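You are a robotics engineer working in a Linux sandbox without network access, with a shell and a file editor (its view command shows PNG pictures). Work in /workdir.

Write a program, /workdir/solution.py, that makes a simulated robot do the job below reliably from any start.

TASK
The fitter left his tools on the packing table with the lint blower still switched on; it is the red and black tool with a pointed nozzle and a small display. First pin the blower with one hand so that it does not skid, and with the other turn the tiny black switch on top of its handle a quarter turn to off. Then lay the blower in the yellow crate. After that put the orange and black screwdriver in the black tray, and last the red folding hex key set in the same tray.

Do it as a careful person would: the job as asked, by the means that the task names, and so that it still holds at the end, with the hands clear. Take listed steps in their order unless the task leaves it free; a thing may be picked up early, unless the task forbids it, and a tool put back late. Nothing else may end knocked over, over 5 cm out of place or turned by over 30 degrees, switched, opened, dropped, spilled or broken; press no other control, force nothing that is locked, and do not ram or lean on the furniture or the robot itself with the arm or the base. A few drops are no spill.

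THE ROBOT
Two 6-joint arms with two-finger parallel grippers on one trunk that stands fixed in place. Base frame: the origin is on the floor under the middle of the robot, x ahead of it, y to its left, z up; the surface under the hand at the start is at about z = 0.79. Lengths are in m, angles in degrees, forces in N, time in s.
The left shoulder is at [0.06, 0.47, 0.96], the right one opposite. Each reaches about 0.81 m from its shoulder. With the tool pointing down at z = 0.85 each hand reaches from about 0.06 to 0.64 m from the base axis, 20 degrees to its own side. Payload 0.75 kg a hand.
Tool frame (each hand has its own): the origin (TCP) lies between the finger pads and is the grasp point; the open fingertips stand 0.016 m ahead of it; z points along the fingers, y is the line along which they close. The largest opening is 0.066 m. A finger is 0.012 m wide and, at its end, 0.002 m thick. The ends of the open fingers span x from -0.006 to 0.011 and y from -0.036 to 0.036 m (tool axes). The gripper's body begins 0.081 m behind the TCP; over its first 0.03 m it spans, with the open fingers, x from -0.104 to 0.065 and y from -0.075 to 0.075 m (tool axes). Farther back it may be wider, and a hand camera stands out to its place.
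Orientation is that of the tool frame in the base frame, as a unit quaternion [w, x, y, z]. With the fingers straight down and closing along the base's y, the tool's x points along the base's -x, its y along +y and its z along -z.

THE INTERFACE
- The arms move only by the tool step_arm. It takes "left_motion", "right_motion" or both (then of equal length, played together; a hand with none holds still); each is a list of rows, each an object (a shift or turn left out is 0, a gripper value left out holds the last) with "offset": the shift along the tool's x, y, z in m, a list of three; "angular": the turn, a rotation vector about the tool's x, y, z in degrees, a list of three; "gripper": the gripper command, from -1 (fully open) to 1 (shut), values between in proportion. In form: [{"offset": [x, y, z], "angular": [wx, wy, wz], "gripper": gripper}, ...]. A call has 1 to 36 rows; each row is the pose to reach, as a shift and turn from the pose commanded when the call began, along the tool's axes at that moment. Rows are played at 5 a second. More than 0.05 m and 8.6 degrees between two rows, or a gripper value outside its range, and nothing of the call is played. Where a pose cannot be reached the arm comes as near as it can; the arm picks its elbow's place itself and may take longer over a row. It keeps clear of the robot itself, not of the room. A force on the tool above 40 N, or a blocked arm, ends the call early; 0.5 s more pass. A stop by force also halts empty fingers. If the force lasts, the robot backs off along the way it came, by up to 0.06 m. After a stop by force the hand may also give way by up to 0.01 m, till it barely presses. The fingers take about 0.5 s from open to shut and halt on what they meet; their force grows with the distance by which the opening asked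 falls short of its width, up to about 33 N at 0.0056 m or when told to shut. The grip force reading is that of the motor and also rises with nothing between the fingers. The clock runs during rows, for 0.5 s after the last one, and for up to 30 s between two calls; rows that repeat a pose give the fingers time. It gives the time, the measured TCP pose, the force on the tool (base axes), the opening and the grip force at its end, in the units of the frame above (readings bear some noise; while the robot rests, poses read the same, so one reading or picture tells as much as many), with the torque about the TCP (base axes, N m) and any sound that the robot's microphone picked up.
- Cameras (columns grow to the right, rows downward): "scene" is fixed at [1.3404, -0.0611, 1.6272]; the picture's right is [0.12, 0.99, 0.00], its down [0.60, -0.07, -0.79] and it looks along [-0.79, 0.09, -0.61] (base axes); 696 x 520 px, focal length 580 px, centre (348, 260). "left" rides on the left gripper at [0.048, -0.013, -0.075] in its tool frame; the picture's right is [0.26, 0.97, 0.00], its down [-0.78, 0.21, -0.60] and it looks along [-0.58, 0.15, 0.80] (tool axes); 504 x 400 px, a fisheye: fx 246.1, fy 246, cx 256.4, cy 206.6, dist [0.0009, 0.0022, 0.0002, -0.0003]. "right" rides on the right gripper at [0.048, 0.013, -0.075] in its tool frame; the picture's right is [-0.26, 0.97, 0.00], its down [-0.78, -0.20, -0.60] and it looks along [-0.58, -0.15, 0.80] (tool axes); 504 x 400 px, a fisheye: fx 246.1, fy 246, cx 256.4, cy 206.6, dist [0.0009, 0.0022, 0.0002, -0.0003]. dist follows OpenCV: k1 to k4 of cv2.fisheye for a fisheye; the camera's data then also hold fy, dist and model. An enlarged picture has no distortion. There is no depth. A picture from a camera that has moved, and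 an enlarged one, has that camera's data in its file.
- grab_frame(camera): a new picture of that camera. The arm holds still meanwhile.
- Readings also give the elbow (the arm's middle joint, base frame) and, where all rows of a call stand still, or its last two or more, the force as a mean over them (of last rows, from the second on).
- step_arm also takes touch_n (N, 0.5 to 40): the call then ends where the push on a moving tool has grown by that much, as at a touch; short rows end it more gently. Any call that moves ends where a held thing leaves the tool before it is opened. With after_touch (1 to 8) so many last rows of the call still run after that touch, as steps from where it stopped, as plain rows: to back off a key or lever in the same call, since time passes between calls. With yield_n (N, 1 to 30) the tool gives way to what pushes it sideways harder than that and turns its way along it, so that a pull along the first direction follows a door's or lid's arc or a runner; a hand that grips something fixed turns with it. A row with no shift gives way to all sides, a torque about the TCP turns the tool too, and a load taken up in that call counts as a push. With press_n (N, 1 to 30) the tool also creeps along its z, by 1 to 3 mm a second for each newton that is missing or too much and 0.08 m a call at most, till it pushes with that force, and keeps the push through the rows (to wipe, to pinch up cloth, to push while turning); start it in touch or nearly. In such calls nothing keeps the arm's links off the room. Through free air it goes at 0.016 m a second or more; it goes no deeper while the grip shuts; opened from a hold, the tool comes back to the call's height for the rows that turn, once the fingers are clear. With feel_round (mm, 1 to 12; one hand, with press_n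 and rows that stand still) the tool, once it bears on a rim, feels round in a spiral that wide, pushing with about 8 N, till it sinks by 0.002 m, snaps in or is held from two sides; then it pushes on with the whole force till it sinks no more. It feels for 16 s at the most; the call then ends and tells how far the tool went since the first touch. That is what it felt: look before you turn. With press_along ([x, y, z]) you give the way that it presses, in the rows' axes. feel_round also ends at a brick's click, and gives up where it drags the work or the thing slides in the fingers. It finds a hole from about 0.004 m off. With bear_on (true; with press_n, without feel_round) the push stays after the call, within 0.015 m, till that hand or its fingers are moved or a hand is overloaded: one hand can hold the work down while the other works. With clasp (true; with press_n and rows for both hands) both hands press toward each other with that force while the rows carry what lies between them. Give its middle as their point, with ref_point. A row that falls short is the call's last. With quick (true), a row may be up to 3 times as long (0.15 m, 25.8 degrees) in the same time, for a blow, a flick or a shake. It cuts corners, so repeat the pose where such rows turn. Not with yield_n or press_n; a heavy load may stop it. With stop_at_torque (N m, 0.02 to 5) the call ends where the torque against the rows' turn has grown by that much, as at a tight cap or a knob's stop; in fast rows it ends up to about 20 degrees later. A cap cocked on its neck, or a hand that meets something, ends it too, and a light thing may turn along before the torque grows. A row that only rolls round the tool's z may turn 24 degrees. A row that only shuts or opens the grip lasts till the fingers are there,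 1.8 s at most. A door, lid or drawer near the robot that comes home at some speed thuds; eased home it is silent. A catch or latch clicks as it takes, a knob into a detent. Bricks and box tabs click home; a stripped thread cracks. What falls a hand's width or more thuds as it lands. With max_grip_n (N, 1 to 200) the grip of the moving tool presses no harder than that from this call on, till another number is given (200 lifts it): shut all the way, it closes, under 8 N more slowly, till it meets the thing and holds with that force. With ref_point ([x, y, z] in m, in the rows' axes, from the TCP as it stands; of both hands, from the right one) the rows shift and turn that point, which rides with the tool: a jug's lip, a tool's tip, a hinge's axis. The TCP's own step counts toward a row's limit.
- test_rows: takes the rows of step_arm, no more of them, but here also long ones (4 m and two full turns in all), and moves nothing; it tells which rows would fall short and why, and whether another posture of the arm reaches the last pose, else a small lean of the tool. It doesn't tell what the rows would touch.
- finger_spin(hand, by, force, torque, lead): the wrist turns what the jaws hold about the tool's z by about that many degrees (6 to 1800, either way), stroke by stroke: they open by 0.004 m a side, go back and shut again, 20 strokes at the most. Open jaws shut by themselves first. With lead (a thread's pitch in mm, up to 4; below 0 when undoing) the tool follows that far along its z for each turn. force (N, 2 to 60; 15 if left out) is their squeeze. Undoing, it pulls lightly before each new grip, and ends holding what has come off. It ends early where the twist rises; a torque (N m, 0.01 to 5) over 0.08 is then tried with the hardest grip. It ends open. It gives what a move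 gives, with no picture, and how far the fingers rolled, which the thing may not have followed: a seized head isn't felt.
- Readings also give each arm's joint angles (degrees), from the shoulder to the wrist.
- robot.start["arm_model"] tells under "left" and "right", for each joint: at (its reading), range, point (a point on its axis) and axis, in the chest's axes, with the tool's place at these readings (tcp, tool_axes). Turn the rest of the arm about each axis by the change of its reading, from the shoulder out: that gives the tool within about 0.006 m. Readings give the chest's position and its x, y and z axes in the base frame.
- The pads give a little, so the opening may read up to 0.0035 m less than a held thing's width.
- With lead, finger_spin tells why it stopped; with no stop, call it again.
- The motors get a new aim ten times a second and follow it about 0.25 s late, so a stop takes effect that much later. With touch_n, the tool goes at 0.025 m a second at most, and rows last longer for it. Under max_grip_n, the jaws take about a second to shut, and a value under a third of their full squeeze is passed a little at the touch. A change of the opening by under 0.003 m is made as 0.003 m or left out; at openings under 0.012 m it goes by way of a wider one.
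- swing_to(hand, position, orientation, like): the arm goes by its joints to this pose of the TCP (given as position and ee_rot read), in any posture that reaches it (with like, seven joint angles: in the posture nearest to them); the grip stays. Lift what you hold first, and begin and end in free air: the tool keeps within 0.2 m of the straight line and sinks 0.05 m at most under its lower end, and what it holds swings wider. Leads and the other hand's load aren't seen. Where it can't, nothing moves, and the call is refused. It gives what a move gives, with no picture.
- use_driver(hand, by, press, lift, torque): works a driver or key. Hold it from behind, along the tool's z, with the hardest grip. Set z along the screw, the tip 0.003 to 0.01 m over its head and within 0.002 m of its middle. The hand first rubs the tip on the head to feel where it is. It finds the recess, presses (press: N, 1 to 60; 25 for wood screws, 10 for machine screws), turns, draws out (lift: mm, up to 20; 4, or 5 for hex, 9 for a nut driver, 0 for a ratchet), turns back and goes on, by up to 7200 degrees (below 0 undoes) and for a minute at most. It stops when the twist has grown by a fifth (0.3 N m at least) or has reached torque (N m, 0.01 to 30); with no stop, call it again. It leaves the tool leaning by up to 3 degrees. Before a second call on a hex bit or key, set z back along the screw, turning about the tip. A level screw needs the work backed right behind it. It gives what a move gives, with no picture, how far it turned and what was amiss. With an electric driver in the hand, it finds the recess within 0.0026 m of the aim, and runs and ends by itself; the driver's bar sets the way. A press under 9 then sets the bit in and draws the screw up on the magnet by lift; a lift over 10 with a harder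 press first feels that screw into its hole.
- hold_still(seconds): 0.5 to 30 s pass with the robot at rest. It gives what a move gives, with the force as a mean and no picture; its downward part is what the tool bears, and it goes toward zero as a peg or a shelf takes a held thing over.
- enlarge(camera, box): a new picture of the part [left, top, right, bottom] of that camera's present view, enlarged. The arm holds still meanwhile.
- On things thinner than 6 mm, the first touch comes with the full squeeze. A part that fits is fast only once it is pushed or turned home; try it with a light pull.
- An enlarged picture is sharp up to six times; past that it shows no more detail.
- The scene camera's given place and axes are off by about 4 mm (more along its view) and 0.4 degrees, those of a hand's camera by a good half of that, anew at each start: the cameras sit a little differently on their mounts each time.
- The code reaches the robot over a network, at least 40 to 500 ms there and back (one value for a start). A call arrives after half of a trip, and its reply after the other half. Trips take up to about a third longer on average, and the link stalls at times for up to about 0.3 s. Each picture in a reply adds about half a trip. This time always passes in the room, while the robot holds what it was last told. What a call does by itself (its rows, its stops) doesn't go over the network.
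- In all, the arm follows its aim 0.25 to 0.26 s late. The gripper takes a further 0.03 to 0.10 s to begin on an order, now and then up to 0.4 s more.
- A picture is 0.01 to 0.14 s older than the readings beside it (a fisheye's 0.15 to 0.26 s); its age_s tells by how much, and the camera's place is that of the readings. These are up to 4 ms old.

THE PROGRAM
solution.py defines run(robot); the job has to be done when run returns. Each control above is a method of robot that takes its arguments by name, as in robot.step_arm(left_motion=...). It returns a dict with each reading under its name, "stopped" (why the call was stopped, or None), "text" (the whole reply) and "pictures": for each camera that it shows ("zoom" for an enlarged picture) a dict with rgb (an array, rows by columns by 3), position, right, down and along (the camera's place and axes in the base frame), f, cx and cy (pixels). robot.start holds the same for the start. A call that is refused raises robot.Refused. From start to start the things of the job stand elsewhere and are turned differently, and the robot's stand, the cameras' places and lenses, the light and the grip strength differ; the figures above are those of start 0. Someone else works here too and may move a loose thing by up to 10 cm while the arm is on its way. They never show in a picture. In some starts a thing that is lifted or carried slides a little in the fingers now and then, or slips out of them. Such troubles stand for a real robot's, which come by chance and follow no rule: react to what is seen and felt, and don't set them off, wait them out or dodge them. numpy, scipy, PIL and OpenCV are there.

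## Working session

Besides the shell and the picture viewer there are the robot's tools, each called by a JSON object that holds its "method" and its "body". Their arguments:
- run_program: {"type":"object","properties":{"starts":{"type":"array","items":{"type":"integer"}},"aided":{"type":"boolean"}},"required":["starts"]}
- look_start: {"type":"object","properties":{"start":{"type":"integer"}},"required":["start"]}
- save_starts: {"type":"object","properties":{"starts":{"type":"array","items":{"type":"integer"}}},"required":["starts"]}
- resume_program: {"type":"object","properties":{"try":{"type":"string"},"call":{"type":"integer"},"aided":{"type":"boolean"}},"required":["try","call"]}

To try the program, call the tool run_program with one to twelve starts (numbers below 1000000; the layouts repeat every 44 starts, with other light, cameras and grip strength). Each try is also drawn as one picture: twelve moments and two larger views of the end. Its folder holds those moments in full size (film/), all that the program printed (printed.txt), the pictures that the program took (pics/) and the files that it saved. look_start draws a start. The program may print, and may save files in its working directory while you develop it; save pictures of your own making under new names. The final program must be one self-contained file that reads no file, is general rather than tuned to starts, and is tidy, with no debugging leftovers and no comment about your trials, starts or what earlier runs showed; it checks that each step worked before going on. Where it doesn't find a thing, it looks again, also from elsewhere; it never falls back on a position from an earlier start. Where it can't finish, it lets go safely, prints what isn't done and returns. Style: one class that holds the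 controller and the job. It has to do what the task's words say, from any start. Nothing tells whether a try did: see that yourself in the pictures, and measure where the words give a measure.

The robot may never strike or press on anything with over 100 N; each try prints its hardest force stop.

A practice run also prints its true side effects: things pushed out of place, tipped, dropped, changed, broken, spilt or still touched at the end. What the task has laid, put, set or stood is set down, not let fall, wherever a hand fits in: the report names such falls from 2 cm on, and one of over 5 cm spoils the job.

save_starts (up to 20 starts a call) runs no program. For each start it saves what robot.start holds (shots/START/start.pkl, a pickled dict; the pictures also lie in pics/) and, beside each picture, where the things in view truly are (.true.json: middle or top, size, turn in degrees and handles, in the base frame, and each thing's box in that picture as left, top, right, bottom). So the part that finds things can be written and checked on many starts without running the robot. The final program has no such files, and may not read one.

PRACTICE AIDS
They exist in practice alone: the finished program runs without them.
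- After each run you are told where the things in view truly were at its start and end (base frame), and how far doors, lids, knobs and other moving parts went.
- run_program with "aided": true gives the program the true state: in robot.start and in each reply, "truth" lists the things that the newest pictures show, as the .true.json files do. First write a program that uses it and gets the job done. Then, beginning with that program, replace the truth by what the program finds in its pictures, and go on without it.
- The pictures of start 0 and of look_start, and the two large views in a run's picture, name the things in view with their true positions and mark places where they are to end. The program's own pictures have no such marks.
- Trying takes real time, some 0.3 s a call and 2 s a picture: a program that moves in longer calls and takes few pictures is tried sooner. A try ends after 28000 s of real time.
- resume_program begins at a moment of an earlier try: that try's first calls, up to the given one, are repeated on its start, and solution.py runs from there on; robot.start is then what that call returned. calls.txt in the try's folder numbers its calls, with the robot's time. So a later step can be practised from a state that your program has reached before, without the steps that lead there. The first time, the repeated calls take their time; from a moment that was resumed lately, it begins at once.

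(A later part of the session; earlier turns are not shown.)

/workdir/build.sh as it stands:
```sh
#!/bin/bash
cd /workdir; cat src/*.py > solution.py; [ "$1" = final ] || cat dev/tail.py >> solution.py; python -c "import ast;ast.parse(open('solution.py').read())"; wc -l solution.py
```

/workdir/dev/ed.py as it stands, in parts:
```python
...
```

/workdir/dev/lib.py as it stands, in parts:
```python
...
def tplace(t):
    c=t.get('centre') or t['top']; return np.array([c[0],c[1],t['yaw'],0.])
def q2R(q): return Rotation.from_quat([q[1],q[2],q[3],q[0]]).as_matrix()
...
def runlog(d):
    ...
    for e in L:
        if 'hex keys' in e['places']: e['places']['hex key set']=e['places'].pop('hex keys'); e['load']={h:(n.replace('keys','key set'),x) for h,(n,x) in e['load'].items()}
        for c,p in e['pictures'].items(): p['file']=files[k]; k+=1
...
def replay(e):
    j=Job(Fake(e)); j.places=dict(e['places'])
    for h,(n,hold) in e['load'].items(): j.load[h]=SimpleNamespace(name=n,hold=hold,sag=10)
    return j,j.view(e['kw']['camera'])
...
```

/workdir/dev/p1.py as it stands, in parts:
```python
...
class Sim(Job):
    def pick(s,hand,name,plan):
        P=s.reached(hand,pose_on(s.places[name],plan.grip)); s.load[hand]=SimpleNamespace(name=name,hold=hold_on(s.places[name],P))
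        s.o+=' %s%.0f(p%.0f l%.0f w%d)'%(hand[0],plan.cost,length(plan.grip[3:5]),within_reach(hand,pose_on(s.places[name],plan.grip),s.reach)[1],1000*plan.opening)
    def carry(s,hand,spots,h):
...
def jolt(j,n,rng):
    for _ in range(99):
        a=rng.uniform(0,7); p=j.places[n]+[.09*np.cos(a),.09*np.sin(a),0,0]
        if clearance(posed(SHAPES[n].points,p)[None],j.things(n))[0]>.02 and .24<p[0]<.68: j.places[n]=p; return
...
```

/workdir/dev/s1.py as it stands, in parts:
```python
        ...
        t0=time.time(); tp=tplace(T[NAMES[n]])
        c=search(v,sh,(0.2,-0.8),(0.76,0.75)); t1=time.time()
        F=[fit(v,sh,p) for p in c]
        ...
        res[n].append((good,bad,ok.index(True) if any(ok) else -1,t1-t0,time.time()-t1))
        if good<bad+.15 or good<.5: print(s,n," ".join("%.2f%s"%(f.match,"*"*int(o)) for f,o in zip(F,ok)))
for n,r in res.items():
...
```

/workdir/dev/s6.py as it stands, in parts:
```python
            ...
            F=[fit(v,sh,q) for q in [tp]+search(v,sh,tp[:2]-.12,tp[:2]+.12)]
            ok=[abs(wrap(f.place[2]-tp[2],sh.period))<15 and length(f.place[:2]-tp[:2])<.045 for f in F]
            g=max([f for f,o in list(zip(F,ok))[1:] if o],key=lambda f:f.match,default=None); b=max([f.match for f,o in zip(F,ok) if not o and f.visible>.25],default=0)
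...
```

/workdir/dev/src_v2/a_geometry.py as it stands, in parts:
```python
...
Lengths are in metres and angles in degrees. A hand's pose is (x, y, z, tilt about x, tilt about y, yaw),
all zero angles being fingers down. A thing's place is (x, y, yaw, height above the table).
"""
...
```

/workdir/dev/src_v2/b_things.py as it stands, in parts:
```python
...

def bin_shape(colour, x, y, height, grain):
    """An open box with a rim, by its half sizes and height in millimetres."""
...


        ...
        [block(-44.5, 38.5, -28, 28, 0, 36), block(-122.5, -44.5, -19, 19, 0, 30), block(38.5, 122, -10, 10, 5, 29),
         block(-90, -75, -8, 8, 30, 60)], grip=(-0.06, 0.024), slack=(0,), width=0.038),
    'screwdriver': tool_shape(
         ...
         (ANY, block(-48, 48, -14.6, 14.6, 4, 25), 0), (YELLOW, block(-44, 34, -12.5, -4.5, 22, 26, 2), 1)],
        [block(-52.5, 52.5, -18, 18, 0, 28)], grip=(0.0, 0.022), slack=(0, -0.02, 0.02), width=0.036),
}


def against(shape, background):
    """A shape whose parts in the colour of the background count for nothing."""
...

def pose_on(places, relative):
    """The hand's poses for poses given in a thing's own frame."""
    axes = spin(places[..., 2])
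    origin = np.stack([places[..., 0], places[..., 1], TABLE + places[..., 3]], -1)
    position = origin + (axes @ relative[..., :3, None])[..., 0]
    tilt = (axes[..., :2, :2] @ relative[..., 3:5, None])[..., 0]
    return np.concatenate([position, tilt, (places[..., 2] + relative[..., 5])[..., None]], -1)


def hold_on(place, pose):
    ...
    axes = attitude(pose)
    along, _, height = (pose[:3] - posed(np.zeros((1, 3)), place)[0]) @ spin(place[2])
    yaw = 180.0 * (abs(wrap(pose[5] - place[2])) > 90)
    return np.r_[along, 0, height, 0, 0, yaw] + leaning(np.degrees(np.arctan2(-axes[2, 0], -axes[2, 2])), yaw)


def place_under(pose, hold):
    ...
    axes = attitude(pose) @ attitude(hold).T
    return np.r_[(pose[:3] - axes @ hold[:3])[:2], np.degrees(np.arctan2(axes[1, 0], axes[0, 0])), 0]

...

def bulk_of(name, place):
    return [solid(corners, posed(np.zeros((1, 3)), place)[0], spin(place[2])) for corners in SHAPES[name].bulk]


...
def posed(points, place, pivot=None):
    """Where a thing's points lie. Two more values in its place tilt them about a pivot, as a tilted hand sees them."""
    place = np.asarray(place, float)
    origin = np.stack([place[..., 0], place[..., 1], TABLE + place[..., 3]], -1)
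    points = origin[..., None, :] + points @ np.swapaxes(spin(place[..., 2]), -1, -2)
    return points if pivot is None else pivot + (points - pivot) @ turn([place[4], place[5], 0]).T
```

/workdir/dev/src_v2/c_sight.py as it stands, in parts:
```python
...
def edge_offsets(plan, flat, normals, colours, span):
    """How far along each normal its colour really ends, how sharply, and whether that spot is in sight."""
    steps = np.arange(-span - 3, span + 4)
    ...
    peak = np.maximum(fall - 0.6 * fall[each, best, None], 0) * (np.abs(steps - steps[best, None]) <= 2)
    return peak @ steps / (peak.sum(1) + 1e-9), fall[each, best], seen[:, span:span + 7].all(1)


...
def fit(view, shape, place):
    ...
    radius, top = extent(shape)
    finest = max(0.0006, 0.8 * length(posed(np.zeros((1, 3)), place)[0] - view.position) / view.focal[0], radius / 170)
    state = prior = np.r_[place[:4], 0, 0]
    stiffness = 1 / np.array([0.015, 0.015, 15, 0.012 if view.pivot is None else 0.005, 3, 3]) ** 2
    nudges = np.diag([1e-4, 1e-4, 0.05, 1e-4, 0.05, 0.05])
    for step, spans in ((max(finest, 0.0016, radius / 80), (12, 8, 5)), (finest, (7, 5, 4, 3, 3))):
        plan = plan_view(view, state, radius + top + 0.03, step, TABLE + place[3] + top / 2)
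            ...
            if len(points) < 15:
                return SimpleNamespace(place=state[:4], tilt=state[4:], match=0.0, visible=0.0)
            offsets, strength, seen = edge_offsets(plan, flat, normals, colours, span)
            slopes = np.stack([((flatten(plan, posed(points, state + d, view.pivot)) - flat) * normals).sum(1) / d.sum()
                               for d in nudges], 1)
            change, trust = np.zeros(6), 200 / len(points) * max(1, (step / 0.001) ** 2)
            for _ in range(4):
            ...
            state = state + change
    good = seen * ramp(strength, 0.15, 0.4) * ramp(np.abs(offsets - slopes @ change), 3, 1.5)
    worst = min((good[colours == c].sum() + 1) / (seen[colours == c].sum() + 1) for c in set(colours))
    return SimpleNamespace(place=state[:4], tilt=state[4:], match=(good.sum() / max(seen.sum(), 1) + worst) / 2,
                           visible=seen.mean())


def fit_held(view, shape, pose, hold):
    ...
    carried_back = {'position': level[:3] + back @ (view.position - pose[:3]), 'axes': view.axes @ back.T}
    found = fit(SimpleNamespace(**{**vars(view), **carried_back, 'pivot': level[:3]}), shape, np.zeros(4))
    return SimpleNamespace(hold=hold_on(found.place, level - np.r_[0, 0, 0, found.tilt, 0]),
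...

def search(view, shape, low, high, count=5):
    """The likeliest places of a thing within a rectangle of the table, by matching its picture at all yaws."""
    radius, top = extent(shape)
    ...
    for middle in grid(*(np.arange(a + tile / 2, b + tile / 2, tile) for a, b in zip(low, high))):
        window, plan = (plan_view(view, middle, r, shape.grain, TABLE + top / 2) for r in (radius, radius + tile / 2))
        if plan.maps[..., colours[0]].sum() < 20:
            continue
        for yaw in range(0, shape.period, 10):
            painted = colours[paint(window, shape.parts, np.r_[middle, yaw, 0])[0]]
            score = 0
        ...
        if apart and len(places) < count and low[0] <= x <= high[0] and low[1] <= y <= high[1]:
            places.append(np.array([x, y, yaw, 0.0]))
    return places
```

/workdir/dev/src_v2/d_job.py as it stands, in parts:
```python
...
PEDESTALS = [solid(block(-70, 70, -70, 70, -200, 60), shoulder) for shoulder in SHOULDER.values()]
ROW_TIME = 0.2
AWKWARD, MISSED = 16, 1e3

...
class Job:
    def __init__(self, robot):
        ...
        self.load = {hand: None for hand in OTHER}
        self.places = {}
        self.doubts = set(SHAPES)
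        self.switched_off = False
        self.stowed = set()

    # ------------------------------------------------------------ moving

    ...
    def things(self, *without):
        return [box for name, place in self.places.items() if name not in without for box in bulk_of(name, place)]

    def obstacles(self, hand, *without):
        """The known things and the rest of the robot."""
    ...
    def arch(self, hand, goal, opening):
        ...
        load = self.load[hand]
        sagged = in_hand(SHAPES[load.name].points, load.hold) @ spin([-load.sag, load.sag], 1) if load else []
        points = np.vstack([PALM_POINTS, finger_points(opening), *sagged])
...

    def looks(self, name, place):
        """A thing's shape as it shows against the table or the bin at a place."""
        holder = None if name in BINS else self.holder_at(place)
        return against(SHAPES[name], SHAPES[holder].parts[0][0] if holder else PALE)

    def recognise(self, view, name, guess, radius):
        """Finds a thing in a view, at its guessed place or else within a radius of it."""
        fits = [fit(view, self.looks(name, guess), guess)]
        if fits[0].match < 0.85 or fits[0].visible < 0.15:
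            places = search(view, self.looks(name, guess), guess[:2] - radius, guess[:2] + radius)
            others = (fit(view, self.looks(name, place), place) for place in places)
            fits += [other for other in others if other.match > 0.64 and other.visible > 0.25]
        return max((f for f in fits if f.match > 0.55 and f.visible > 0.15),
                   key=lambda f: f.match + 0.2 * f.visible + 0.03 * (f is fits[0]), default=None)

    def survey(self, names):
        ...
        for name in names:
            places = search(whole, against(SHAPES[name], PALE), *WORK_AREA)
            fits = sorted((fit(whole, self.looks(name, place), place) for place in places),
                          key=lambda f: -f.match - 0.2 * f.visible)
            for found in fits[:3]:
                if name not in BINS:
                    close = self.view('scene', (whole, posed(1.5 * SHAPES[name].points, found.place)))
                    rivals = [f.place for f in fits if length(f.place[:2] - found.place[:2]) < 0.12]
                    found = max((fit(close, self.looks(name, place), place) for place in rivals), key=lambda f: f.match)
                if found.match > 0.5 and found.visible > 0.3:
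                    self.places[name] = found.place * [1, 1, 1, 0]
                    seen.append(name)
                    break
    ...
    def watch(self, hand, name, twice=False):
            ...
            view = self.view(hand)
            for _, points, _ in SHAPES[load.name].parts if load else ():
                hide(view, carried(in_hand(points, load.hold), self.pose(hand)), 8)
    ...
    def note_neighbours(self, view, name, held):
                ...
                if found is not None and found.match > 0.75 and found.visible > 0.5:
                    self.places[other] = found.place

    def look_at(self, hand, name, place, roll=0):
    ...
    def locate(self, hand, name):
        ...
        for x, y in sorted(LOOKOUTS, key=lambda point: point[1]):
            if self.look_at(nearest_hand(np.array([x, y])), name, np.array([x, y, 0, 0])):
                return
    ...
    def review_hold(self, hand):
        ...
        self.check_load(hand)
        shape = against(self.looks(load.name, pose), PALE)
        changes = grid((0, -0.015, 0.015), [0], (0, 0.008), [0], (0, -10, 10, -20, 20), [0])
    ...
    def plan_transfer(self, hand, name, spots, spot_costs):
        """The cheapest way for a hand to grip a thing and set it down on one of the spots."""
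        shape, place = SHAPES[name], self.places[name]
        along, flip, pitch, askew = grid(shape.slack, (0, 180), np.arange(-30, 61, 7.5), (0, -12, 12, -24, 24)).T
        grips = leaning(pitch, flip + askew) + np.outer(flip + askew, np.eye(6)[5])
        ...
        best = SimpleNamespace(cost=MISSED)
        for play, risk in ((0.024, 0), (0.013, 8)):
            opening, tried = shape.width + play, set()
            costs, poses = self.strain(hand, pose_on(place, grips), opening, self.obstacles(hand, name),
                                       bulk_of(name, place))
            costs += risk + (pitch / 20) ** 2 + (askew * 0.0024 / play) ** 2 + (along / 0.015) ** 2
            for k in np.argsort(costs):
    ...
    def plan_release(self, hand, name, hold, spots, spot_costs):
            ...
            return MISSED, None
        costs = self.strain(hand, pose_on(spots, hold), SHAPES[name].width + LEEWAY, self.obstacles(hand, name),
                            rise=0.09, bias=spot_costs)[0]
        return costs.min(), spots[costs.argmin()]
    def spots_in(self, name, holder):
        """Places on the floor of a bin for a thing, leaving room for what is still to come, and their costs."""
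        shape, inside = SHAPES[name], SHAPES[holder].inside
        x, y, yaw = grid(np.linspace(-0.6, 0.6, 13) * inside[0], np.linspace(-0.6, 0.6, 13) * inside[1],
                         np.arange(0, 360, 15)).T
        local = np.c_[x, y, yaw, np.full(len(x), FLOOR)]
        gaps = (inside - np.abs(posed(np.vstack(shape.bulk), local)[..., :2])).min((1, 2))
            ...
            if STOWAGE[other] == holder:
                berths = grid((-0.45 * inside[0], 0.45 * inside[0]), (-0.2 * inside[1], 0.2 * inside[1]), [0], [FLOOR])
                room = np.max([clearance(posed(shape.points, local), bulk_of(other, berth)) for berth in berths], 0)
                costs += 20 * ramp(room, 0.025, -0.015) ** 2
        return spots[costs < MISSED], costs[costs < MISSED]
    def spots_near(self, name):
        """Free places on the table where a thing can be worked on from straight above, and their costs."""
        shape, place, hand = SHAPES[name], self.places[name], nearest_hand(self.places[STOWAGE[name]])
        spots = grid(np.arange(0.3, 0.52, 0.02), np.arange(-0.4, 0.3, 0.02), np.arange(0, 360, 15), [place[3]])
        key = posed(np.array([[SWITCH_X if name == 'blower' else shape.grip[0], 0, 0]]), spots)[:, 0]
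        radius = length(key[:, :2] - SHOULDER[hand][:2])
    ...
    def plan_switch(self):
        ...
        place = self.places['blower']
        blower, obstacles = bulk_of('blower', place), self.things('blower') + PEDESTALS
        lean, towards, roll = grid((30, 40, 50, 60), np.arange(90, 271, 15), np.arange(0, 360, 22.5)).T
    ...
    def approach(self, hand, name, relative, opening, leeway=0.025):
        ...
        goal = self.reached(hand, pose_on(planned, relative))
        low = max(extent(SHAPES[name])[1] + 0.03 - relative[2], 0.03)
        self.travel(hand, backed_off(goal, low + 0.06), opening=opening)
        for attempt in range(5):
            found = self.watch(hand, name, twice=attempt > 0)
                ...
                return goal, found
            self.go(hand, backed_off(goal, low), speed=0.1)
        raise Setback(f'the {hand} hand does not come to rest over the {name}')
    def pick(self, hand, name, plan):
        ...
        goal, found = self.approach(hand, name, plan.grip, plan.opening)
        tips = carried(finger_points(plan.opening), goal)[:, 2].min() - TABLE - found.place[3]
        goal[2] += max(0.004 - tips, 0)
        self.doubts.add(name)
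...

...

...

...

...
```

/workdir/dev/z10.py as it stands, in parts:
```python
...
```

```bash
cd /workdir/dev && python - <<'E'
from ed import sub
sub('src/a_geometry.py',("A thing's place is (x, y, yaw, height above the table).","A thing's place is (x, y, yaw, height above the table, pitch)."))
sub('src/b_things.py',
("grip=(-0.06, 0.024), slack=(0,), width=0.038)","grip=(-0.015, 0.022), slack=(0, -0.012, 0.012), width=0.056)"),
('''def bin_shape(''','''def on_its_side(shape, angle):
    """A tool that has rolled over by a quarter turn."""
    axes = spin(angle, 0).T
    middle, _, half = solid(shape.bulk[0] @ axes)
    shift = [0, -middle[1], half[2] - middle[2]]
    return tool_shape([(colour, points @ axes + shift, 0) for colour, points, _ in shape.parts],
                      [corners @ axes + shift for corners in shape.bulk],
                      (shape.grip[0], 2 * half[2] - 0.013), shape.slack, 2 * half[1])


def bin_shape('''),
('''        [block(-52.5, 52.5, -18, 18, 0, 28)], grip=(0.0, 0.022), slack=(0, -0.02, 0.02), width=0.036),
}
''','''        [block(-52.5, 52.5, -18, 18, 0, 28)], grip=(0.0, 0.022), slack=(0, -0.02, 0.02), width=0.036),
}
STANCES = {name: [SHAPES[name]] + [on_its_side(SHAPES[name], angle) for angle in angles]
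           for name, angles in {'blower': (90, -90), 'screwdriver': (), 'hex key set': (90,)}.items()}
'''),
('''def pose_on(places, relative):
    """The hand's poses for poses given in a thing's own frame."""
    axes = spin(places[..., 2])
    origin = np.stack([places[..., 0], places[..., 1], TABLE + places[..., 3]], -1)
    position = origin + (axes @ relative[..., :3, None])[..., 0]
    tilt = (axes[..., :2, :2] @ relative[..., 3:5, None])[..., 0]
    return np.concatenate([position, tilt, (places[..., 2] + relative[..., 5])[..., None]], -1)
''','''def origin(places):
    return np.stack([places[..., 0], places[..., 1], TABLE + places[..., 3]], -1)


def lie(places):
    """A thing's axes at these places."""
    return spin(places[..., 2]) @ spin(places[..., 4], 1)


def propped(place):
    """Whether a thing rests on a rim or on another thing."""
    return place[3] > 0.03 or abs(place[4]) > 6


def pose_on(places, relative):
    """The hand's poses for poses given in a thing's own frame."""
    position = origin(places) + (lie(places) @ relative[..., :3, None])[..., 0]
    tilt = relative[..., 3:5] + np.multiply.outer(places[..., 4], [0, 1])
    tilt = (spin(places[..., 2])[..., :2, :2] @ tilt[..., None])[..., 0]
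    return np.concatenate([position, tilt, (places[..., 2] + relative[..., 5])[..., None]], -1)
'''),
('''    along, _, height = (pose[:3] - posed(np.zeros((1, 3)), place)[0]) @ spin(place[2])
    yaw = 180.0 * (abs(wrap(pose[5] - place[2])) > 90)
    return np.r_[along, 0, height, 0, 0, yaw] + leaning(''','''    along, _, height = (pose[:3] - origin(place)) @ lie(place)
    yaw = 180.0 * (abs(wrap(pose[5] - place[2])) > 90)
    return np.r_[along, 0, height, 0, -place[4], yaw] + leaning('''),
("np.degrees(np.arctan2(axes[1, 0], axes[0, 0])), 0]","np.degrees(np.arctan2(axes[1, 0], axes[0, 0])), 0, 0]"),
('''def bulk_of(name, place):
    return [solid(corners, posed(np.zeros((1, 3)), place)[0], spin(place[2])) for corners in SHAPES[name].bulk]
''','''def bulk_of(shape, place):
    return [solid(corners, origin(place), lie(place)) for corners in shape.bulk]
'''),
('''    place = np.asarray(place, float)
    origin = np.stack([place[..., 0], place[..., 1], TABLE + place[..., 3]], -1)
    points = origin[..., None, :] + points @ np.swapaxes(spin(place[..., 2]), -1, -2)
    return points if pivot is None else pivot + (points - pivot) @ turn([place[4], place[5], 0]).T
''','''    points = origin(place)[..., None, :] + points @ np.swapaxes(lie(place), -1, -2)
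    return points if pivot is None else pivot + (points - pivot) @ turn([place[5], place[6], 0]).T
'''))
sub('src/c_sight.py',
('''    """How far along each normal its colour really ends, how sharply, and whether that spot is in sight."""''',
 '''    """How far along each normal its colour really ends, how sharply, if that is in sight, and if the colour goes on."""'''),
('''    return peak @ steps / (peak.sum(1) + 1e-9), fall[each, best], seen[:, span:span + 7].all(1)
''','''    return (peak @ steps / (peak.sum(1) + 1e-9), fall[each, best], seen[:, span:span + 7].all(1),
            profile[each, :, colours].min(1) > 0.6)
'''),
('''    finest = max(0.0006, 0.8 * length(posed(np.zeros((1, 3)), place)[0] - view.position) / view.focal[0], radius / 170)
    state = prior = np.r_[place[:4], 0, 0]
    stiffness = 1 / np.array([0.015, 0.015, 15, 0.012 if view.pivot is None else 0.005, 3, 3]) ** 2
    nudges = np.diag([1e-4, 1e-4, 0.05, 1e-4, 0.05, 0.05])
''','''    finest = max(0.0006, 0.8 * length(origin(place) - view.position) / view.focal[0], radius / 170)
    state = prior = np.r_[place[:4], place[4] * propped(place), 0, 0]
    leeway = (0.02, 12) if propped(place) else (0.012 if view.pivot is None else 0.005, 0.01)
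    stiffness = 1 / np.array([0.015, 0.015, 15, *leeway, 3, 3]) ** 2
    nudges = np.diag([1e-4, 1e-4, 0.05, 1e-4, 0.05, 0.05, 0.05])
'''),
("return SimpleNamespace(place=state[:4], tilt=state[4:], match=0.0, visible=0.0)","return SimpleNamespace(place=state[:5], tilt=state[5:], match=0.0, visible=0.0)"),
("offsets, strength, seen = edge_offsets","offsets, strength, seen, endless = edge_offsets"),
("change, trust = np.zeros(6),","change, trust = np.zeros(7),"),
('''    good = seen * ramp(strength, 0.15, 0.4) * ramp(np.abs(offsets - slopes @ change), 3, 1.5)
    worst = min((good[colours == c].sum() + 1) / (seen[colours == c].sum() + 1) for c in set(colours))
    return SimpleNamespace(place=state[:4], tilt=state[4:], match=(good.sum() / max(seen.sum(), 1) + worst) / 2,
                           visible=seen.mean())
''','''    main = shape.parts[0][0]
    seen &= ~(endless & (colours == DARK) & (main != DARK))
    counts = seen * np.where(np.isin(colours, (main, DARK)), 1, 0.3)
    good = counts * ramp(strength, 0.15, 0.4) * ramp(np.abs(offsets - slopes @ change), 3, 1.5)
    worst = min((good[colours == c].sum() + 1) / (counts[colours == c].sum() + 1) for c in (main, DARK))
    return SimpleNamespace(place=state[:5], tilt=state[5:], match=(good.sum() / max(counts.sum(), 1) + worst) / 2,
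                           visible=seen.mean())
'''),
("shape, np.zeros(4))","shape, np.zeros(5))"),
('''def search(view, shape, low, high, count=5):
    """The likeliest places of a thing within a rectangle of the table, by matching its picture at all yaws."""''',
'''def search(view, shape, low, high, rest=(0, 0), count=5):
    """The likeliest places, of a given height and pitch, within a rectangle: a thing's picture is matched at all yaws."""'''),
('''        window, plan = (plan_view(view, middle, r, shape.grain, TABLE + top / 2) for r in (radius, radius + tile / 2))
''','''        window, plan = (plan_view(view, middle, r, shape.grain, TABLE + rest[0] + top / 2)
                        for r in (radius, radius + tile / 2))
'''),
("np.r_[middle, yaw, 0])[0]]","np.r_[middle, yaw, rest])[0]]"),
("places.append(np.array([x, y, yaw, 0.0]))","places.append(np.r_[x, y, yaw, rest])"))
sub('src/d_job.py',
('''        self.places = {}
''','''        self.shapes = dict(SHAPES)
        self.places = {}
'''),
('''        self.stowed = set()
''','''        self.stowed = set()
        self.regrips = Counter()
'''),
('''        return [box for name, place in self.places.items() if name not in without for box in bulk_of(name, place)]
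''','''        return [box for name, place in self.places.items() if name not in without
                for box in bulk_of(self.shapes[name], place)]
'''),
("sagged = in_hand(SHAPES[load.name].points, load.hold)","sagged = in_hand(load.shape.points, load.hold)"),
('''    def looks(self, name, place):
        """A thing's shape as it shows against the table or the bin at a place."""
        holder = None if name in BINS else self.holder_at(place)
        return against(SHAPES[name], SHAPES[holder].parts[0][0] if holder else PALE)

    def recognise(self, view, name, guess, radius):
        """Finds a thing in a view, at its guessed place or else within a radius of it."""
        fits = [fit(view, self.looks(name, guess), guess)]
        if fits[0].match < 0.85 or fits[0].visible < 0.15:
            places = search(view, self.looks(name, guess), guess[:2] - radius, guess[:2] + radius)
            others = (fit(view, self.looks(name, place), place) for place in places)
            fits += [other for other in others if other.match > 0.64 and other.visible > 0.25]
        return max((f for f in fits if f.match > 0.55 and f.visible > 0.15),
                   key=lambda f: f.match + 0.2 * f.visible + 0.03 * (f is fits[0]), default=None)
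''','''    def looks(self, shape, place):
        """A shape as it shows against the table or the bin at a place."""
        holder = None if hasattr(shape, 'inside') else self.holder_at(place)
        return against(shape, SHAPES[holder].parts[0][0] if holder else PALE)

    def ways_to_lie(self, name, guess, radius):
        """The shapes, heights and pitches to try. A tool that is in doubt may have rolled over or lean on a rim."""
        shape, half = SHAPES[name], extent(SHAPES[name])[0]
        ways = [(shape, (0, 0))]
        if name in STANCES and name in self.doubts:
            ways += [(stance, (0, 0)) for stance in STANCES[name][1:]]
            for holder in set(BINS) & set(self.places):
                if clearance(origin(guess)[None], bulk_of(SHAPES[holder], self.places[holder])) < radius:
                    ways += [(shape, (half * np.sin(np.radians(abs(pitch))), pitch)) for pitch in LEANS]
                    ways += [(shape, (SHAPES[holder].height, 0))]
        return ways

    def recognise(self, view, name, guess, radius):
        """Finds a thing in a view, at its guessed place or else within a radius of it."""
        def judge(shape, place, least, bonus):
            found = fit(view, self.looks(shape, place), place)
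            found.shape, found.score = shape, found.match + 0.2 * found.visible + bonus
            return [found] if found.match > least and found.visible > (0.15 if place is guess else 0.25) else []

        fits = judge(self.shapes[name], guess, 0.55, 0.03)
        for k, (shape, rest) in enumerate(self.ways_to_lie(name, guess, radius)):
            if any(found.match > (0.85 if k == 0 else 0.9) for found in fits):
                break
            for place in search(view, self.looks(shape, guess), guess[:2] - radius, guess[:2] + radius, rest):
                fits += judge(shape, place, *((0.64, 0) if k == 0 else (0.7, -0.08)))
        return max(fits, key=lambda found: found.score, default=None)

    def note(self, name, found):
        self.shapes[name], self.places[name] = found.shape, found.place
'''),
('''            places = search(whole, against(SHAPES[name], PALE), *WORK_AREA)
            fits = sorted((fit(whole, self.looks(name, place), place) for place in places),
''','''            shape = SHAPES[name]
            places = search(whole, against(shape, PALE), *WORK_AREA)
            fits = sorted((fit(whole, self.looks(shape, place), place) for place in places),
'''),
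("posed(1.5 * SHAPES[name].points, found.place)","posed(1.5 * shape.points, found.place)"),
('''                    found = max((fit(close, self.looks(name, place), place) for place in rivals), key=lambda f: f.match)
''','''                    found = max((fit(close, self.looks(shape, at), at) for at in rivals), key=lambda f: f.match)
'''),
("self.places[name] = found.place * [1, 1, 1, 0]","self.shapes[name], self.places[name] = shape, found.place * [1, 1, 1, 0, 0]"),
("for _, points, _ in SHAPES[load.name].parts if load else ():","for _, points, _ in load.shape.parts if load else ():"),
('''                self.places[name] = found.place
                if before is''','''                self.note(name, found)
                if before is'''),
("                    self.places[other] = found.place\n","                    self.note(other, found)\n"),
('''            self.places[name] = found.place
            self.watch(hand, name)''','''            self.note(name, found)
            self.watch(hand, name)'''),
("np.array([x, y, 0, 0])","np.array([x, y, 0, 0, 0])"),
("against(self.looks(load.name, pose), PALE)","against(self.looks(load.shape, pose), PALE)"),
('''        shape, place = SHAPES[name], self.places[name]
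        along, flip''','''        shape, place = self.shapes[name], self.places[name]
        along, flip'''),
('''        for play, risk in ((0.024, 0), (0.013, 8)):
            opening, tried = shape.width + play, set()
            costs, poses = self.strain(hand, pose_on(place, grips), opening, self.obstacles(hand, name),
                                       bulk_of(name, place))
''','''        for opening in sorted({min(shape.width + play, WIDEST) for play in (0.013, 0.024)}, reverse=True):
            play, risk, tried = opening - shape.width, 8 * (opening < min(shape.width + 0.02, WIDEST)), set()
            costs, poses = self.strain(hand, pose_on(place, grips), opening, self.obstacles(hand, name),
                                       bulk_of(shape, place))
'''),
('''        costs = self.strain(hand, pose_on(spots, hold), SHAPES[name].width + LEEWAY, self.obstacles(hand, name),
''','''        costs = self.strain(hand, pose_on(spots, hold), self.shapes[name].width + LEEWAY, self.obstacles(hand, name),
'''),
("shape, inside = SHAPES[name], SHAPES[holder].inside","shape, inside = self.shapes[name], SHAPES[holder].inside"),
("local = np.c_[x, y, yaw, np.full(len(x), FLOOR)]","local = np.c_[x, y, yaw, np.tile([FLOOR, 0], (len(x), 1))]"),
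('''                berths = grid((-0.45 * inside[0], 0.45 * inside[0]), (-0.2 * inside[1], 0.2 * inside[1]), [0], [FLOOR])
                room = np.max([clearance(posed(shape.points, local), bulk_of(other, berth)) for berth in berths], 0)
''','''                berths = grid((-0.45, 0.45), (-0.2, 0.2), [0], [FLOOR], [0]) * np.r_[inside, 1, 1, 1]
                room = np.max([clearance(posed(shape.points, local), bulk_of(SHAPES[other], at)) for at in berths], 0)
'''),
('''        shape, place, hand = SHAPES[name], self.places[name], nearest_hand(self.places[STOWAGE[name]])
        spots = grid(np.arange(0.3, 0.52, 0.02), np.arange(-0.4, 0.3, 0.02), np.arange(0, 360, 15), [place[3]])
''','''        shape, place, hand = self.shapes[name], self.places[name], nearest_hand(self.places[STOWAGE[name]])
        height = 0 if propped(place) else place[3]
        spots = grid(np.arange(0.3, 0.52, 0.02), np.arange(-0.4, 0.3, 0.02), np.arange(0, 360, 15), [height], [0])
'''),
("blower, obstacles = bulk_of('blower', place),","blower, obstacles = bulk_of(SHAPES['blower'], place),"),
('''        low = max(extent(SHAPES[name])[1] + 0.03 - relative[2], 0.03)
        self.travel(hand, backed_off(goal, low + 0.06), opening=opening)
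''','''        self.travel(hand, backed_off(goal, HOVER + 0.06), opening=opening)
'''),
("self.go(hand, backed_off(goal, low), speed=0.1)","self.go(hand, backed_off(goal, HOVER), speed=0.1)"),
("ROW_TIME = 0.2\n","LEANS = (18, -18, 34, -34, 50, -50)\nROW_TIME, HOVER = 0.2, 0.038\n"),
('''        tips = carried(finger_points(plan.opening), goal)[:, 2].min() - TABLE - found.place[3]
        goal[2] += max(0.004 - tips, 0)
        self.doubts.add(name)
        self.settle(hand, goal, 0.003, speed=0.05)
''','''        tips = carried(finger_points(plan.opening), goal)[:, 2].min() - TABLE - min(found.place[3], 0.01)
        goal[2] += max(0.004 - tips, 0)
        self.doubts.add(name)
        if plan.opening - found.shape.width < 0.02:
            self.settle(hand, backed_off(goal, HOVER - 0.004), 0.0015, speed=0.05)
        self.settle(hand, goal, 0.003, speed=0.05)
'''),
("abs(self.opening(hand) - SHAPES[name].width) > 0.007","abs(self.opening(hand) - found.shape.width) > 0.007"),
('''        self.load[hand] = SimpleNamespace(name=name, hold=hold, sag=10, extra_lag=self.extra_lag[hand].copy())
        self.rise(hand, 0.035, speed=0.06)
''','''        self.load[hand] = SimpleNamespace(name=name, shape=found.shape, hold=hold, sag=10,
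                                          extra_lag=self.extra_lag[hand].copy())
        self.rise(hand, 0.045, speed=0.06)
'''),
('''        self.set_down(hand, self.carry(hand, self.spots_near(self.load[hand].name), 0.035))
''','''        spots = self.spots_near(self.load[hand].name)
        self.carry(hand, spots, 0.045)
        self.review_hold(hand)
        self.set_down(hand, self.carry(hand, spots, 0.035))
'''),
('''        tip = carried(FINGERTIP * UP[None], self.pose('right'))[0] - posed(np.zeros((1, 3)), place)[0]
''','''        tip = carried(FINGERTIP * UP[None], self.pose('right'))[0] - origin(place)
'''),
('''        hand = nearest_hand(self.places[holder])
        plan = self.arrange(name, lambda''','''        hand = nearest_hand(self.places[holder])
        self.regrips[name] += self.lies_in(name, holder)
        if self.regrips[name] > 3 and self.lies_in(name, holder):
            print(f'The {name} lies in the {holder} where it cannot be taken again, and is left there.')
            self.stowed.add(name)
            return
        plan = self.arrange(name, lambda'''),
('''        if self.holder_at(found.place) != holder or abs(found.place[3] - spot[3]) > 0.018:
''','''        if not self.lies_in(name, holder) or abs(found.place[3] - spot[3]) > 0.018:
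'''),
("mark = self.read_switch(hand, found) if name == 'blower' else None","mark = self.read_switch(hand, found) if found.shape is SHAPES['blower'] else None"),
('''    def stow(self, name, holder):''','''    def lies_in(self, name, holder):
        return self.holder_at(self.places[name]) == holder and not propped(self.places[name])

    def stow(self, name, holder):'''))
sub('dev/lib.py',("return np.array([c[0],c[1],t['yaw'],0.])","return np.array([c[0],c[1],t['yaw'],0.,0])"),
("        if 'hex keys' in","        e['places']={k:np.r_[v,0][:5] for k,v in e['places'].items()}\n        if 'hex keys' in"),
("SimpleNamespace(name=n,hold=hold,sag=10)","SimpleNamespace(name=n,shape=SHAPES[n],hold=hold,sag=10)"))
sub('dev/p1.py',("p=j.places[n]+[.09*np.cos(a),.09*np.sin(a),0,0]","p=j.places[n]+[.09*np.cos(a),.09*np.sin(a),0,0,0]"),
("    def set_down","    def review_hold(s,h): pass\n    def set_down"),("(p%.0f l%.0f w%d)'%(hand[0],plan.cost,","(a%.0f p%.0f l%.0f)'%(hand[0],plan.cost,wrap(plan.grip[5],180),"),(",1000*plan.opening)",")"))
sub('dev/tail.py',("return _f(np.array(p[:4])*[1000,1000,1,1000],1,1)","return _f(np.array(p[:4])*[1000,1000,1,1000],1,1)+('p%.0f'%p[4] if abs(p[4])>1 else '')"),
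("'%s tilt%s m%.2f v%.2f %s'%(_pl(r.place),","'%s tilt%s m%.2f v%.2f %s'%(_pl(r.place)+('' if r.shape is SHAPES[name] else 'SIDE'),"))
sub('dev/z7.py',("o,s,seen=edge","o,s,seen,_=edge"))
E
sed -i 's/j\.looks(name,/j.looks(SHAPES[name],/g' z7.py z10.py
(python p1.py 0 22 > p1a.txt & python p1.py 22 44 > p1b.txt; wait); cat p1a.txt p1b.txt | cut -c1-130
```

```text
 0  sw5 | l0(a0 p0 l0)g41 | r7(a0 p8 l0)g19 | r17(a24 p38 l10)g79g79 r2(a0 p8 l0)g17 7s
 1  sw7 | l0(a0 p8 l0)g41 | r14(a0 p8 l0)g14 | r11(a0 p30 l1)g13 3s
 2  sw8 | l3(a0 p15 l0)g39 | r7(a0 p8 l0)g20 | r6(a0 p15 l5)g15 4s
 3  r3(a0 p0 l0)g90g90 sw3 | l0(a0 p8 l0)g41 | r8(a0 p0 l0)g18 | r6(a0 p15 l0)g19 6s
 4  sw3 | l3(a0 p8 l3)g37 | r7(a0 p0 l0)g18 | r3(a0 p15 l0)g14 3s
 5  sw2 | l1(a0 p0 l0)g41 | r10(a0 p8 l0)g14 | r8(a0 p38 l4)g46g46 r1(a0 p8 l0)g17 6s
 6  r2(a0 p0 l0)g151g151 sw2 | l0(a0 p8 l0)g41 | r7(a0 p0 l0)g18 | r5(a0 p8 l0)g13 5s
 7  sw4 | l2(a0 p8 l0)g36 | r7(a0 p8 l0)g20 | r4(a0 p8 l0)g17 5s
 8  r3(a0 p0 l0)g137g137 sw3 | l0(a0 p8 l0)g41 | r7(a0 p8 l0)g19 | r3(a0 p15 l0)g18 4s
 9  sw3 | l3(a0 p8 l1)g41 | r8(a0 p0 l0)g16 | r14(a0 p30 l3)g11 3s
10  l1(a0 p0 l0)g1000g1000 sw5 | l0(a0 p0 l0)g41 | r8(a0 p8 l0)g20 | r6(a0 p15 l0)g19 5s
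11  r5(a0 p8 l0)g144g144 sw3 | l1(a0 p8 l0)g36 | r7(a0 p8 l0)g19 | r10(a0 p30 l2)g13 4s
12  r4(a0 p15 l0)g101g101 sw3 | l0(a0 p8 l0)g41 | r7(a0 p8 l0)g20 | r8(a0 p15 l0)g11 4s
13  r5(a0 p15 l0)g49g49 sw4 | l2(a0 p8 l0)g41 | r7(a0 p8 l0)g19 | r2(a0 p8 l0)g17 5s
14  sw1 | l0(a0 p0 l0)g41 | r7(a0 p8 l0)g19 | r8(a0 p15 l2)g18 5s
15  r1(a0 p0 l0)g107g107 sw2 | l0(a0 p8 l0)g41 | r8(a0 p8 l0)g19 | r8(a0 p22 l0)g18 6s
16  sw2 | l0(a0 p0 l0)g41 | r7(a0 p8 l0)g20 | r11(a0 p30 l4)g11 3s
17  r3(a0 p0 l0)g58g58 sw3 | l0(a0 p8 l0)g41 | r7(a0 p8 l0)g19 | r1(a0 p8 l0)g17 5s
18  sw3 | l2(a0 p8 l0)g31 | r9(a0 p0 l0)g18 | r5(a0 p0 l0)g10 4s
19  l1(a0 p0 l0)g82g82 sw1 | l0(a0 p0 l0)g41 | r7(a0 p0 l0)g18 | l6(a0 p22 l0)g45g45 r7(a0 p15 l0)g19 8s
20  r6(a0 p8 l0)g56g56 sw4 | l2(a0 p8 l0)g41 | r9(a0 p0 l0)g18 | r11(a12 p22 l2)g16 5s
21  sw3 | l2(a0 p8 l0)g41 | r7(a0 p8 l0)g20 | r6(a0 p15 l0)g19 4s
22  r2(a0 p15 l0)g1000g1000 sw5 | l0(a0 p8 l0)g41 | r7(a0 p8 l0)g19 | r7(a0 p22 l0)g8 5s
23  r2(a0 p15 l0)g1000g1000 sw2 | l0(a0 p0 l0)g41 | r9(a0 p0 l0)g18 | r17(a24 p38 l10)g1000g1000 r7(a0 p15 l0)g11 9s
24  sw9 | l6(a0 p22 l1)g40 | r7(a0 p8 l0)g20 | r9(a0 p15 l5)g20 3s
25  sw1 | l0(a0 p0 l0)g41 | r7(a0 p0 l0)g18 | r7(a0 p22 l0)g16 3s
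26  sw2 | l0(a0 p0 l0)g41 | r7(a0 p8 l0)g19 | r9(a0 p38 l6)g78g78 r1(a0 p8 l0)g17 6s
27  r5(a0 p0 l0)g98g98 sw4 | l2(a0 p8 l0)g36 | r9(a0 p8 l0)g14 | r1(a0 p8 l0)g17 5s
28  sw2 | l0(a0 p0 l0)g41 | r9(a0 p8 l0)g14 | r8(a0 p38 l6)g116g116 r1(a0 p8 l0)g17 6s
29  sw2 | l2(a0 p8 l1)g36 | r7(a0 p8 l0)g19 | r3(a0 p8 l0)g17 3s
30  r1(a0 p0 l0)g151g151 sw2 | l0(a0 p8 l0)g42 | r10(a0 p0 l0)g18 | r7(a0 p22 l0)g16 6s
31  sw1 | l1(a0 p8 l0)g41 | r7(a0 p8 l0)g20 | r4(a0 p15 l0)g18 4s
32  sw1 | l0(a0 p0 l0)g41 | r7(a0 p8 l0)g19 | r9(a0 p30 l6)g42g42 r3(a0 p0 l0)g15 7s
33  sw16 | l7(a0 p22 l2)g46 | r8(a0 p0 l0)g18 | r7(a0 p15 l0)g18 4s
34  sw2 | l1(a0 p0 l0)g53 | r7(a0 p8 l0)g20 | r7(a0 p15 l0)g19 4s
35  sw4 | l4(a0 p8 l6)g37 | r7(a0 p0 l0)g18 | r7(a0 p15 l0)g22 4s
36  sw4 | l4(a0 p15 l1)g39 | r8(a0 p8 l0)g19 | r5(a0 p15 l0)g19 4s
37  sw4 | l1(a0 p8 l0)g36 | r7(a0 p0 l0)g18 | r12(a-12 p15 l9)g17 4s
38  sw10 | l6(a0 p22 l0)g41 | r7(a0 p8 l0)g20 | r9(a0 p30 l0)g14 3s
39  r3(a0 p8 l0)g1000g1000 sw5 | l0(a0 p8 l0)g41 | r8(a0 p8 l0)g19 | r25(a24 p38 l14)g97g97 r5(a0 p8 l0)g16 9s
40  r2(a0 p0 l0)g93g93 sw2 | l0(a0 p8 l0)g41 | r7(a0 p8 l0)g20 | r5(a0 p0 l0)g10 4s
41  r4(a0 p0 l0)g40g40 sw3 | l1(a0 p8 l0)g41 | r7(a0 p0 l0)g18 | r3(a0 p15 l0)g14 6s
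42  sw1 | l0(a0 p0 l0)g41 | r8(a0 p8 l0)g19 | l14(a12 p38 l9)g48g48 r4(a0 p0 l0)g15 5s
43  r2(a0 p0 l0)g1000g1000 sw2 | l0(a0 p8 l0)g41 | r7(a0 p0 l0)g18 | r4(a0 p15 l0)g18 6s
```

```bash
cd /workdir/dev && cat > z11.py <<'E'
from z7 import *; import time
ims=[]
for a in sys.argv[1:]:
    d,n,name=a.split(':'); e=runlog(d)[int(n)]; j,v=replay(e); name=[k for k in SHAPES if k.startswith(name)][0]
    t=time.time(); f=j.recognise(v,name,j.places[name],.18); T=e['truth'].get(NAMES[name],{})
    print(a,f and '%.2f %.2f %s side%d'%(f.match,f.visible,f.place,f.shape is not SHAPES[name]),'%.1fs'%(time.time()-t),T.get('centre'),T.get('yaw'),T.get('tilt'))
    im=shown(v)
    if f: im=draw(v,f.shape,f,im)
    ims+=[crop(v,im,(f.place if f else j.places[name]),r=130,size=330)]
cv2.imwrite('m.png',mont(ims,min(4,len(ims))))
E
grep "recognise.*screw" ../runs/011_start11/log.txt | tail -32 | head -14 | cut -c1-40 | tr '\n' ' '; python z11.py 011_start19:118:screw 011_start42:115:hex 011_start11:140:screw 011_start11:142:screw; python s1.py 0 44
```

```text
   recognise #246 screwdriver None    recognise #248 screwdriver None    recognise #251 screwdriver None    recognise #253 screwdriver None    recognise #255 screwdriver None    recognise #257 screwdriver None    recognise #259 screwdriver None    recognise #261 screwdriver None    recognise #264 screwdriver None    recognise #266 screwdriver None    recognise #273 screwdriver None    recognise #275 screwdriver None    recognise #277 screwdriver None    recognise #279 screwdriver None 011_start19:118:screw 0.91 1.00 [  0.532  -0.169 350.16    0.008   0.   ] side0 0.1s [0.532, -0.169, 0.809] -11.0 0
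011_start42:115:hex 0.97 0.58 [  0.753  -0.033 143.424   0.028 -17.57 ] side0 4.9s [0.604, 0.031, 0.804] 92.0 0
011_start11:140:screw 0.99 0.72 [  0.422  -0.478 158.43    0.043  25.578] side0 3.5s [0.419, -0.477, 0.84] 159.0 32
011_start11:142:screw 1.00 0.83 [  0.425  -0.479 157.121   0.042  25.764] side0 3.9s [0.419, -0.477, 0.84] 159.0 32
0 screwdriver 0.72* 0.53 0.73* 0.59 0.55
0 hex key set 0.77* 0.71 0.41 0.07 0.09
1 screwdriver 0.73* 0.63 0.77* 0.17 0.15
2 hex key set 0.99* 0.15 0.29 0.93 0.33
3 hex key set 0.78* 0.69 0.05 0.04 0.42
4 hex key set 0.89* 0.79 0.05 0.35 0.04
7 screwdriver 0.82* 0.68 0.67 0.43 0.15
7 hex key set 0.93 0.93* 0.04 0.09 0.07
10 screwdriver 0.73* 0.66 0.68 0.72* 0.29
11 screwdriver 0.71* 0.63 0.15 0.10 0.12
12 screwdriver 0.86* 0.72 0.24 0.24 0.22
13 screwdriver 0.70* 0.57 0.51 0.24 0.36
14 screwdriver 0.72* 0.58 0.60 0.71* 0.71*
14 hex key set 0.97* 0.10 0.89 0.05 0.05
15 screwdriver 0.69 0.66* 0.69 0.03 0.19
17 hex key set 1.00* 0.92 0.69* 0.46 0.26
18 hex key set 0.72* 0.65 0.64* 0.05 0.05
20 screwdriver 0.76* 0.67 0.69 0.34 0.17
20 hex key set 0.80* 0.27 0.72 0.44 0.44
22 hex key set 0.92* 0.38 0.83* 0.82 0.20
23 screwdriver 0.74* 0.81 0.72* 0.38 0.19
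23 hex key set 0.84* 0.76 0.72 0.55 0.10
26 screwdriver 0.84* 0.73 0.74 0.85* 0.86*
27 hex key set 0.83* 0.60 0.70 0.48 0.06
28 screwdriver 0.81* 0.65 0.67 0.22 0.30
28 hex key set 0.79* 0.68 0.51 0.59 0.52
29 screwdriver 0.51 0.63 0.59 0.74* 0.17
33 blower 0.84* 0.46 0.84* 0.48 0.87
33 hex key set 0.99* 0.07 0.90 0.24 0.51
34 screwdriver 0.70* 0.68 0.25 0.10 0.08
34 hex key set 0.91* 0.88 0.05 0.04 0.04
35 screwdriver 0.55 0.27 0.29 0.17 0.20
35 hex key set 0.85* 0.73* 0.75 0.09 0.69
38 screwdriver 0.70* 0.59 0.13 0.15 0.32
38 hex key set 0.84* 0.77 0.52* 0.36 0.04
40 screwdriver 0.75* 0.75* 0.71 0.15 0.34
41 screwdriver 0.89* 0.81 0.89* 0.76 0.09
41 hex key set 0.79* 0.69 0.73 0.52 0.13
42 screwdriver 0.81* 0.70 0.35 0.20 0.13
crate good [0.826 0.931 0.99 ] bad [0.478 0.549 0.634] rank>0 0 [0.354 0.26 ]
tray good [0.928 0.989 0.999] bad [0.434 0.456 0.561] rank>0 0 [0.448 0.178]
blower good [0.7   0.746 0.816] bad [0.549 0.656 0.87 ] rank>0 4 [1.908 0.168]
screwdriver good [0.    0.704 0.822] bad [0.642 0.735 0.815] rank>0 4 [0.963 0.142]
hex key set good [0.687 0.76  0.853] bad [0.636 0.888 0.928] rank>0 3 [0.524 0.12 ]
```

View /workdir/dev/m.png

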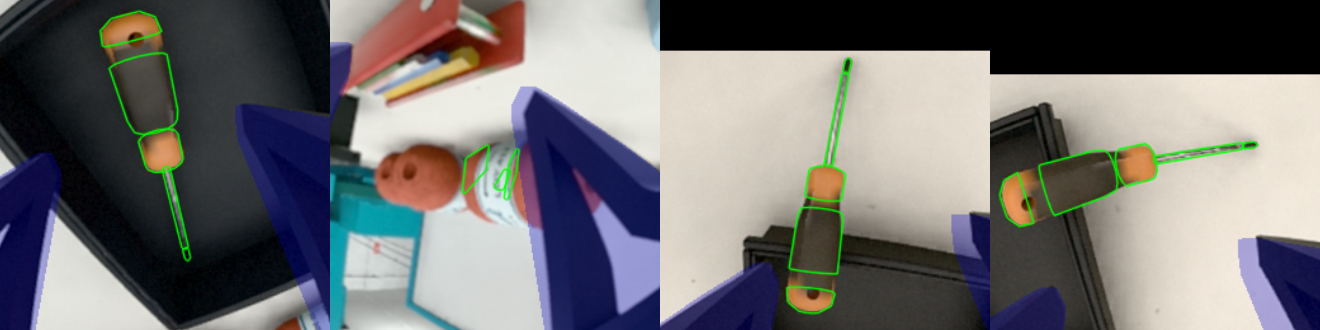

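```bash
cd /workdir/dev && python - <<'E'
from ed import sub
sub('src/c_sight.py',
('''    counts = seen * np.where(np.isin(colours, (main, DARK)), 1, 0.3)
    good = counts * ramp(strength, 0.15, 0.4) * ramp(np.abs(offsets - slopes @ change), 3, 1.5)
    worst = min((good[colours == c].sum() + 1) / (counts[colours == c].sum() + 1) for c in (main, DARK))
    return SimpleNamespace(place=state[:5], tilt=state[5:], match=(good.sum() / max(counts.sum(), 1) + worst) / 2,
                           visible=seen.mean())
''','''    misfit = 1 - ramp(strength, 0.15, 0.4) * ramp(np.abs(offsets - slopes @ change), 3, 1.5)
    misfit *= seen * np.where(np.isin(colours, (main, DARK)), 1, 0.5)
    worst = max(misfit[colours == c].sum() / (seen[colours == c].sum() + 1) for c in set(colours))
    sight = view.position - origin(state)
    return SimpleNamespace(place=state[:5], tilt=state[5:], match=1 - (misfit.sum() / max(seen.sum(), 1) + worst) / 2,
                           visible=seen.mean() * (sight[2] > 0.35 * length(sight)))
'''))
sub('src/d_job.py',
('''            for holder in set(BINS) & set(self.places):
                if clearance(origin(guess)[None], bulk_of(SHAPES[holder], self.places[holder])) < radius:
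                    ways += [(shape, (half * np.sin(np.radians(abs(pitch))), pitch)) for pitch in LEANS]
                    ways += [(shape, (SHAPES[holder].height, 0))]
        return ways
''','''            for holder in self.bins_near(origin(guess)[None], radius):
                ways += [(shape, (half * np.sin(np.radians(abs(pitch))), pitch)) for pitch in LEANS]
                ways += [(shape, (SHAPES[holder].height, 0))]
        return ways
'''),
('''    def looks(self, shape, place):''','''    def bins_near(self, points, distance):
        return [holder for holder in BINS if holder in self.places
                and clearance(points, bulk_of(SHAPES[holder], self.places[holder])) < distance]

    def looks(self, shape, place):'''),
('''            return [found] if found.match > least and found.visible > (0.15 if place is guess else 0.25) else []
''','''            borne = not propped(found.place) or self.bins_near(posed(shape.points, found.place), 0.025)
            return [found] if borne and found.match > least and found.visible > 0.15 + 0.1 * (bonus <= 0) else []
'''))
s=open('s1.py').read().replace("wrap(f.place[2]-tp[2],sh.period)","wrap(f.place[2]-tp[2],180 if n[0]=='h' else sh.period)").replace("good<bad+.15 or good<.5","good<bad+.02 or good<.5").replace("c=search(v,sh,","sh=against(sh,PALE); c=search(v,sh,");open('s1.py','w').write(s)
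E
python z11.py 011_start19:118:screw 011_start42:115:hex 011_start11:140:screw 011_start11:142:screw; python s1.py 0 44; cat s6.py
```

```text
011_start19:118:screw 0.76 1.00 [  0.532  -0.169 350.16    0.008   0.   ] side0 10.9s [0.532, -0.169, 0.809] -11.0 0
011_start42:115:hex 0.70 0.85 [ 0.614  0.037 93.912 -0.    -0.   ] side0 11.8s [0.604, 0.031, 0.804] 92.0 0
011_start11:140:screw 0.99 0.72 [  0.422  -0.478 158.43    0.043  25.578] side0 3.7s [0.419, -0.477, 0.84] 159.0 32
011_start11:142:screw 1.00 0.83 [  0.425  -0.479 157.121   0.042  25.764] side0 4.2s [0.419, -0.477, 0.84] 159.0 32
10 screwdriver 0.82* 0.67 0.70 0.82 0.36
15 screwdriver 0.78 0.74* 0.72 0.05 0.25
23 screwdriver 0.79* 0.93 0.46 0.82* 0.21
33 blower 0.84* 0.46 0.84* 0.48 0.87
crate good [0.826 0.931 0.99 ] bad [0.478 0.549 0.634] rank>0 0 [0.357 0.262]
tray good [0.928 0.989 0.999] bad [0.434 0.456 0.561] rank>0 0 [0.452 0.176]
blower good [0.7   0.746 0.816] bad [0.549 0.656 0.87 ] rank>0 4 [1.924 0.173]
screwdriver good [0.735 0.815 0.905] bad [0.733 0.8   0.928] rank>0 2 [0.984 0.142]
hex key set good [0.671 0.747 0.857] bad [0.431 0.583 0.626] rank>0 2 [0.539 0.12 ]
from lib import *; from data import *; from montage import *
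R={}; ims=[]
def mkview(k,p,tag,last):
    if 'scene' in tag: return make_view(p)
    h=tag.split()[0]; pose=as_pose(h,last[h+'_position'],q2R(last[h+'_ee_rot'])); v=make_view(p,pivot=pose[:3])
    for c in fingers(last[h+'_width']+.002): hide(v,carried(wires(c),pose),5)
    return v
for s,tag,k,p,T,last in pics():
    for n in SHAPES:
        if NAMES[n] in tag and ('scene' in tag or k!='zoom') and (len(sys.argv)<2 or n in sys.argv[1:]):
            sh=against(SHAPES[n],PALE); tp=tplace(T[NAMES[n]]); v=mkview(k,p,tag,last)
            F=[fit(v,sh,q) for q in [tp]+search(v,sh,tp[:2]-.12,tp[:2]+.12)]
            ok=[abs(wrap(f.place[2]-tp[2],sh.period))<15 and length(f.place[:2]-tp[:2])<.045 for f in F]
            g=max([f for f,o in list(zip(F,ok))[1:] if o],key=lambda f:f.match,default=None); b=max([f.match for f,o in zip(F,ok) if not o and f.visible>.25],default=0)
            R.setdefault((n,'scene' in tag),[]).append((g.match if g else 0,F[0].match,b,(g.match if g else 0)-b))
            if not g or g.match<.7: ims.append(crop(v,draw(v,sh,g or F[0],shown(v)),tp,r=.6*v.rgb.shape[0])); cv2.putText(ims[-1],'%d %.2f %.2f'%(s,g.match if g else 0,b),(5,20),0,.6,(0,0,255),2)
for k,r in R.items(): r=np.array(r); print(k,len(r),'searched',np.percentile(r[:,0],[0,10,50]),'direct',np.percentile(r[:,1],[0,10,50]),'bad',np.percentile(r[:,2],[50,90,100]),'gap',r[:,3].min().round(2))
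if ims: cv2.imwrite('m.png',mont(ims[:18],6))
```

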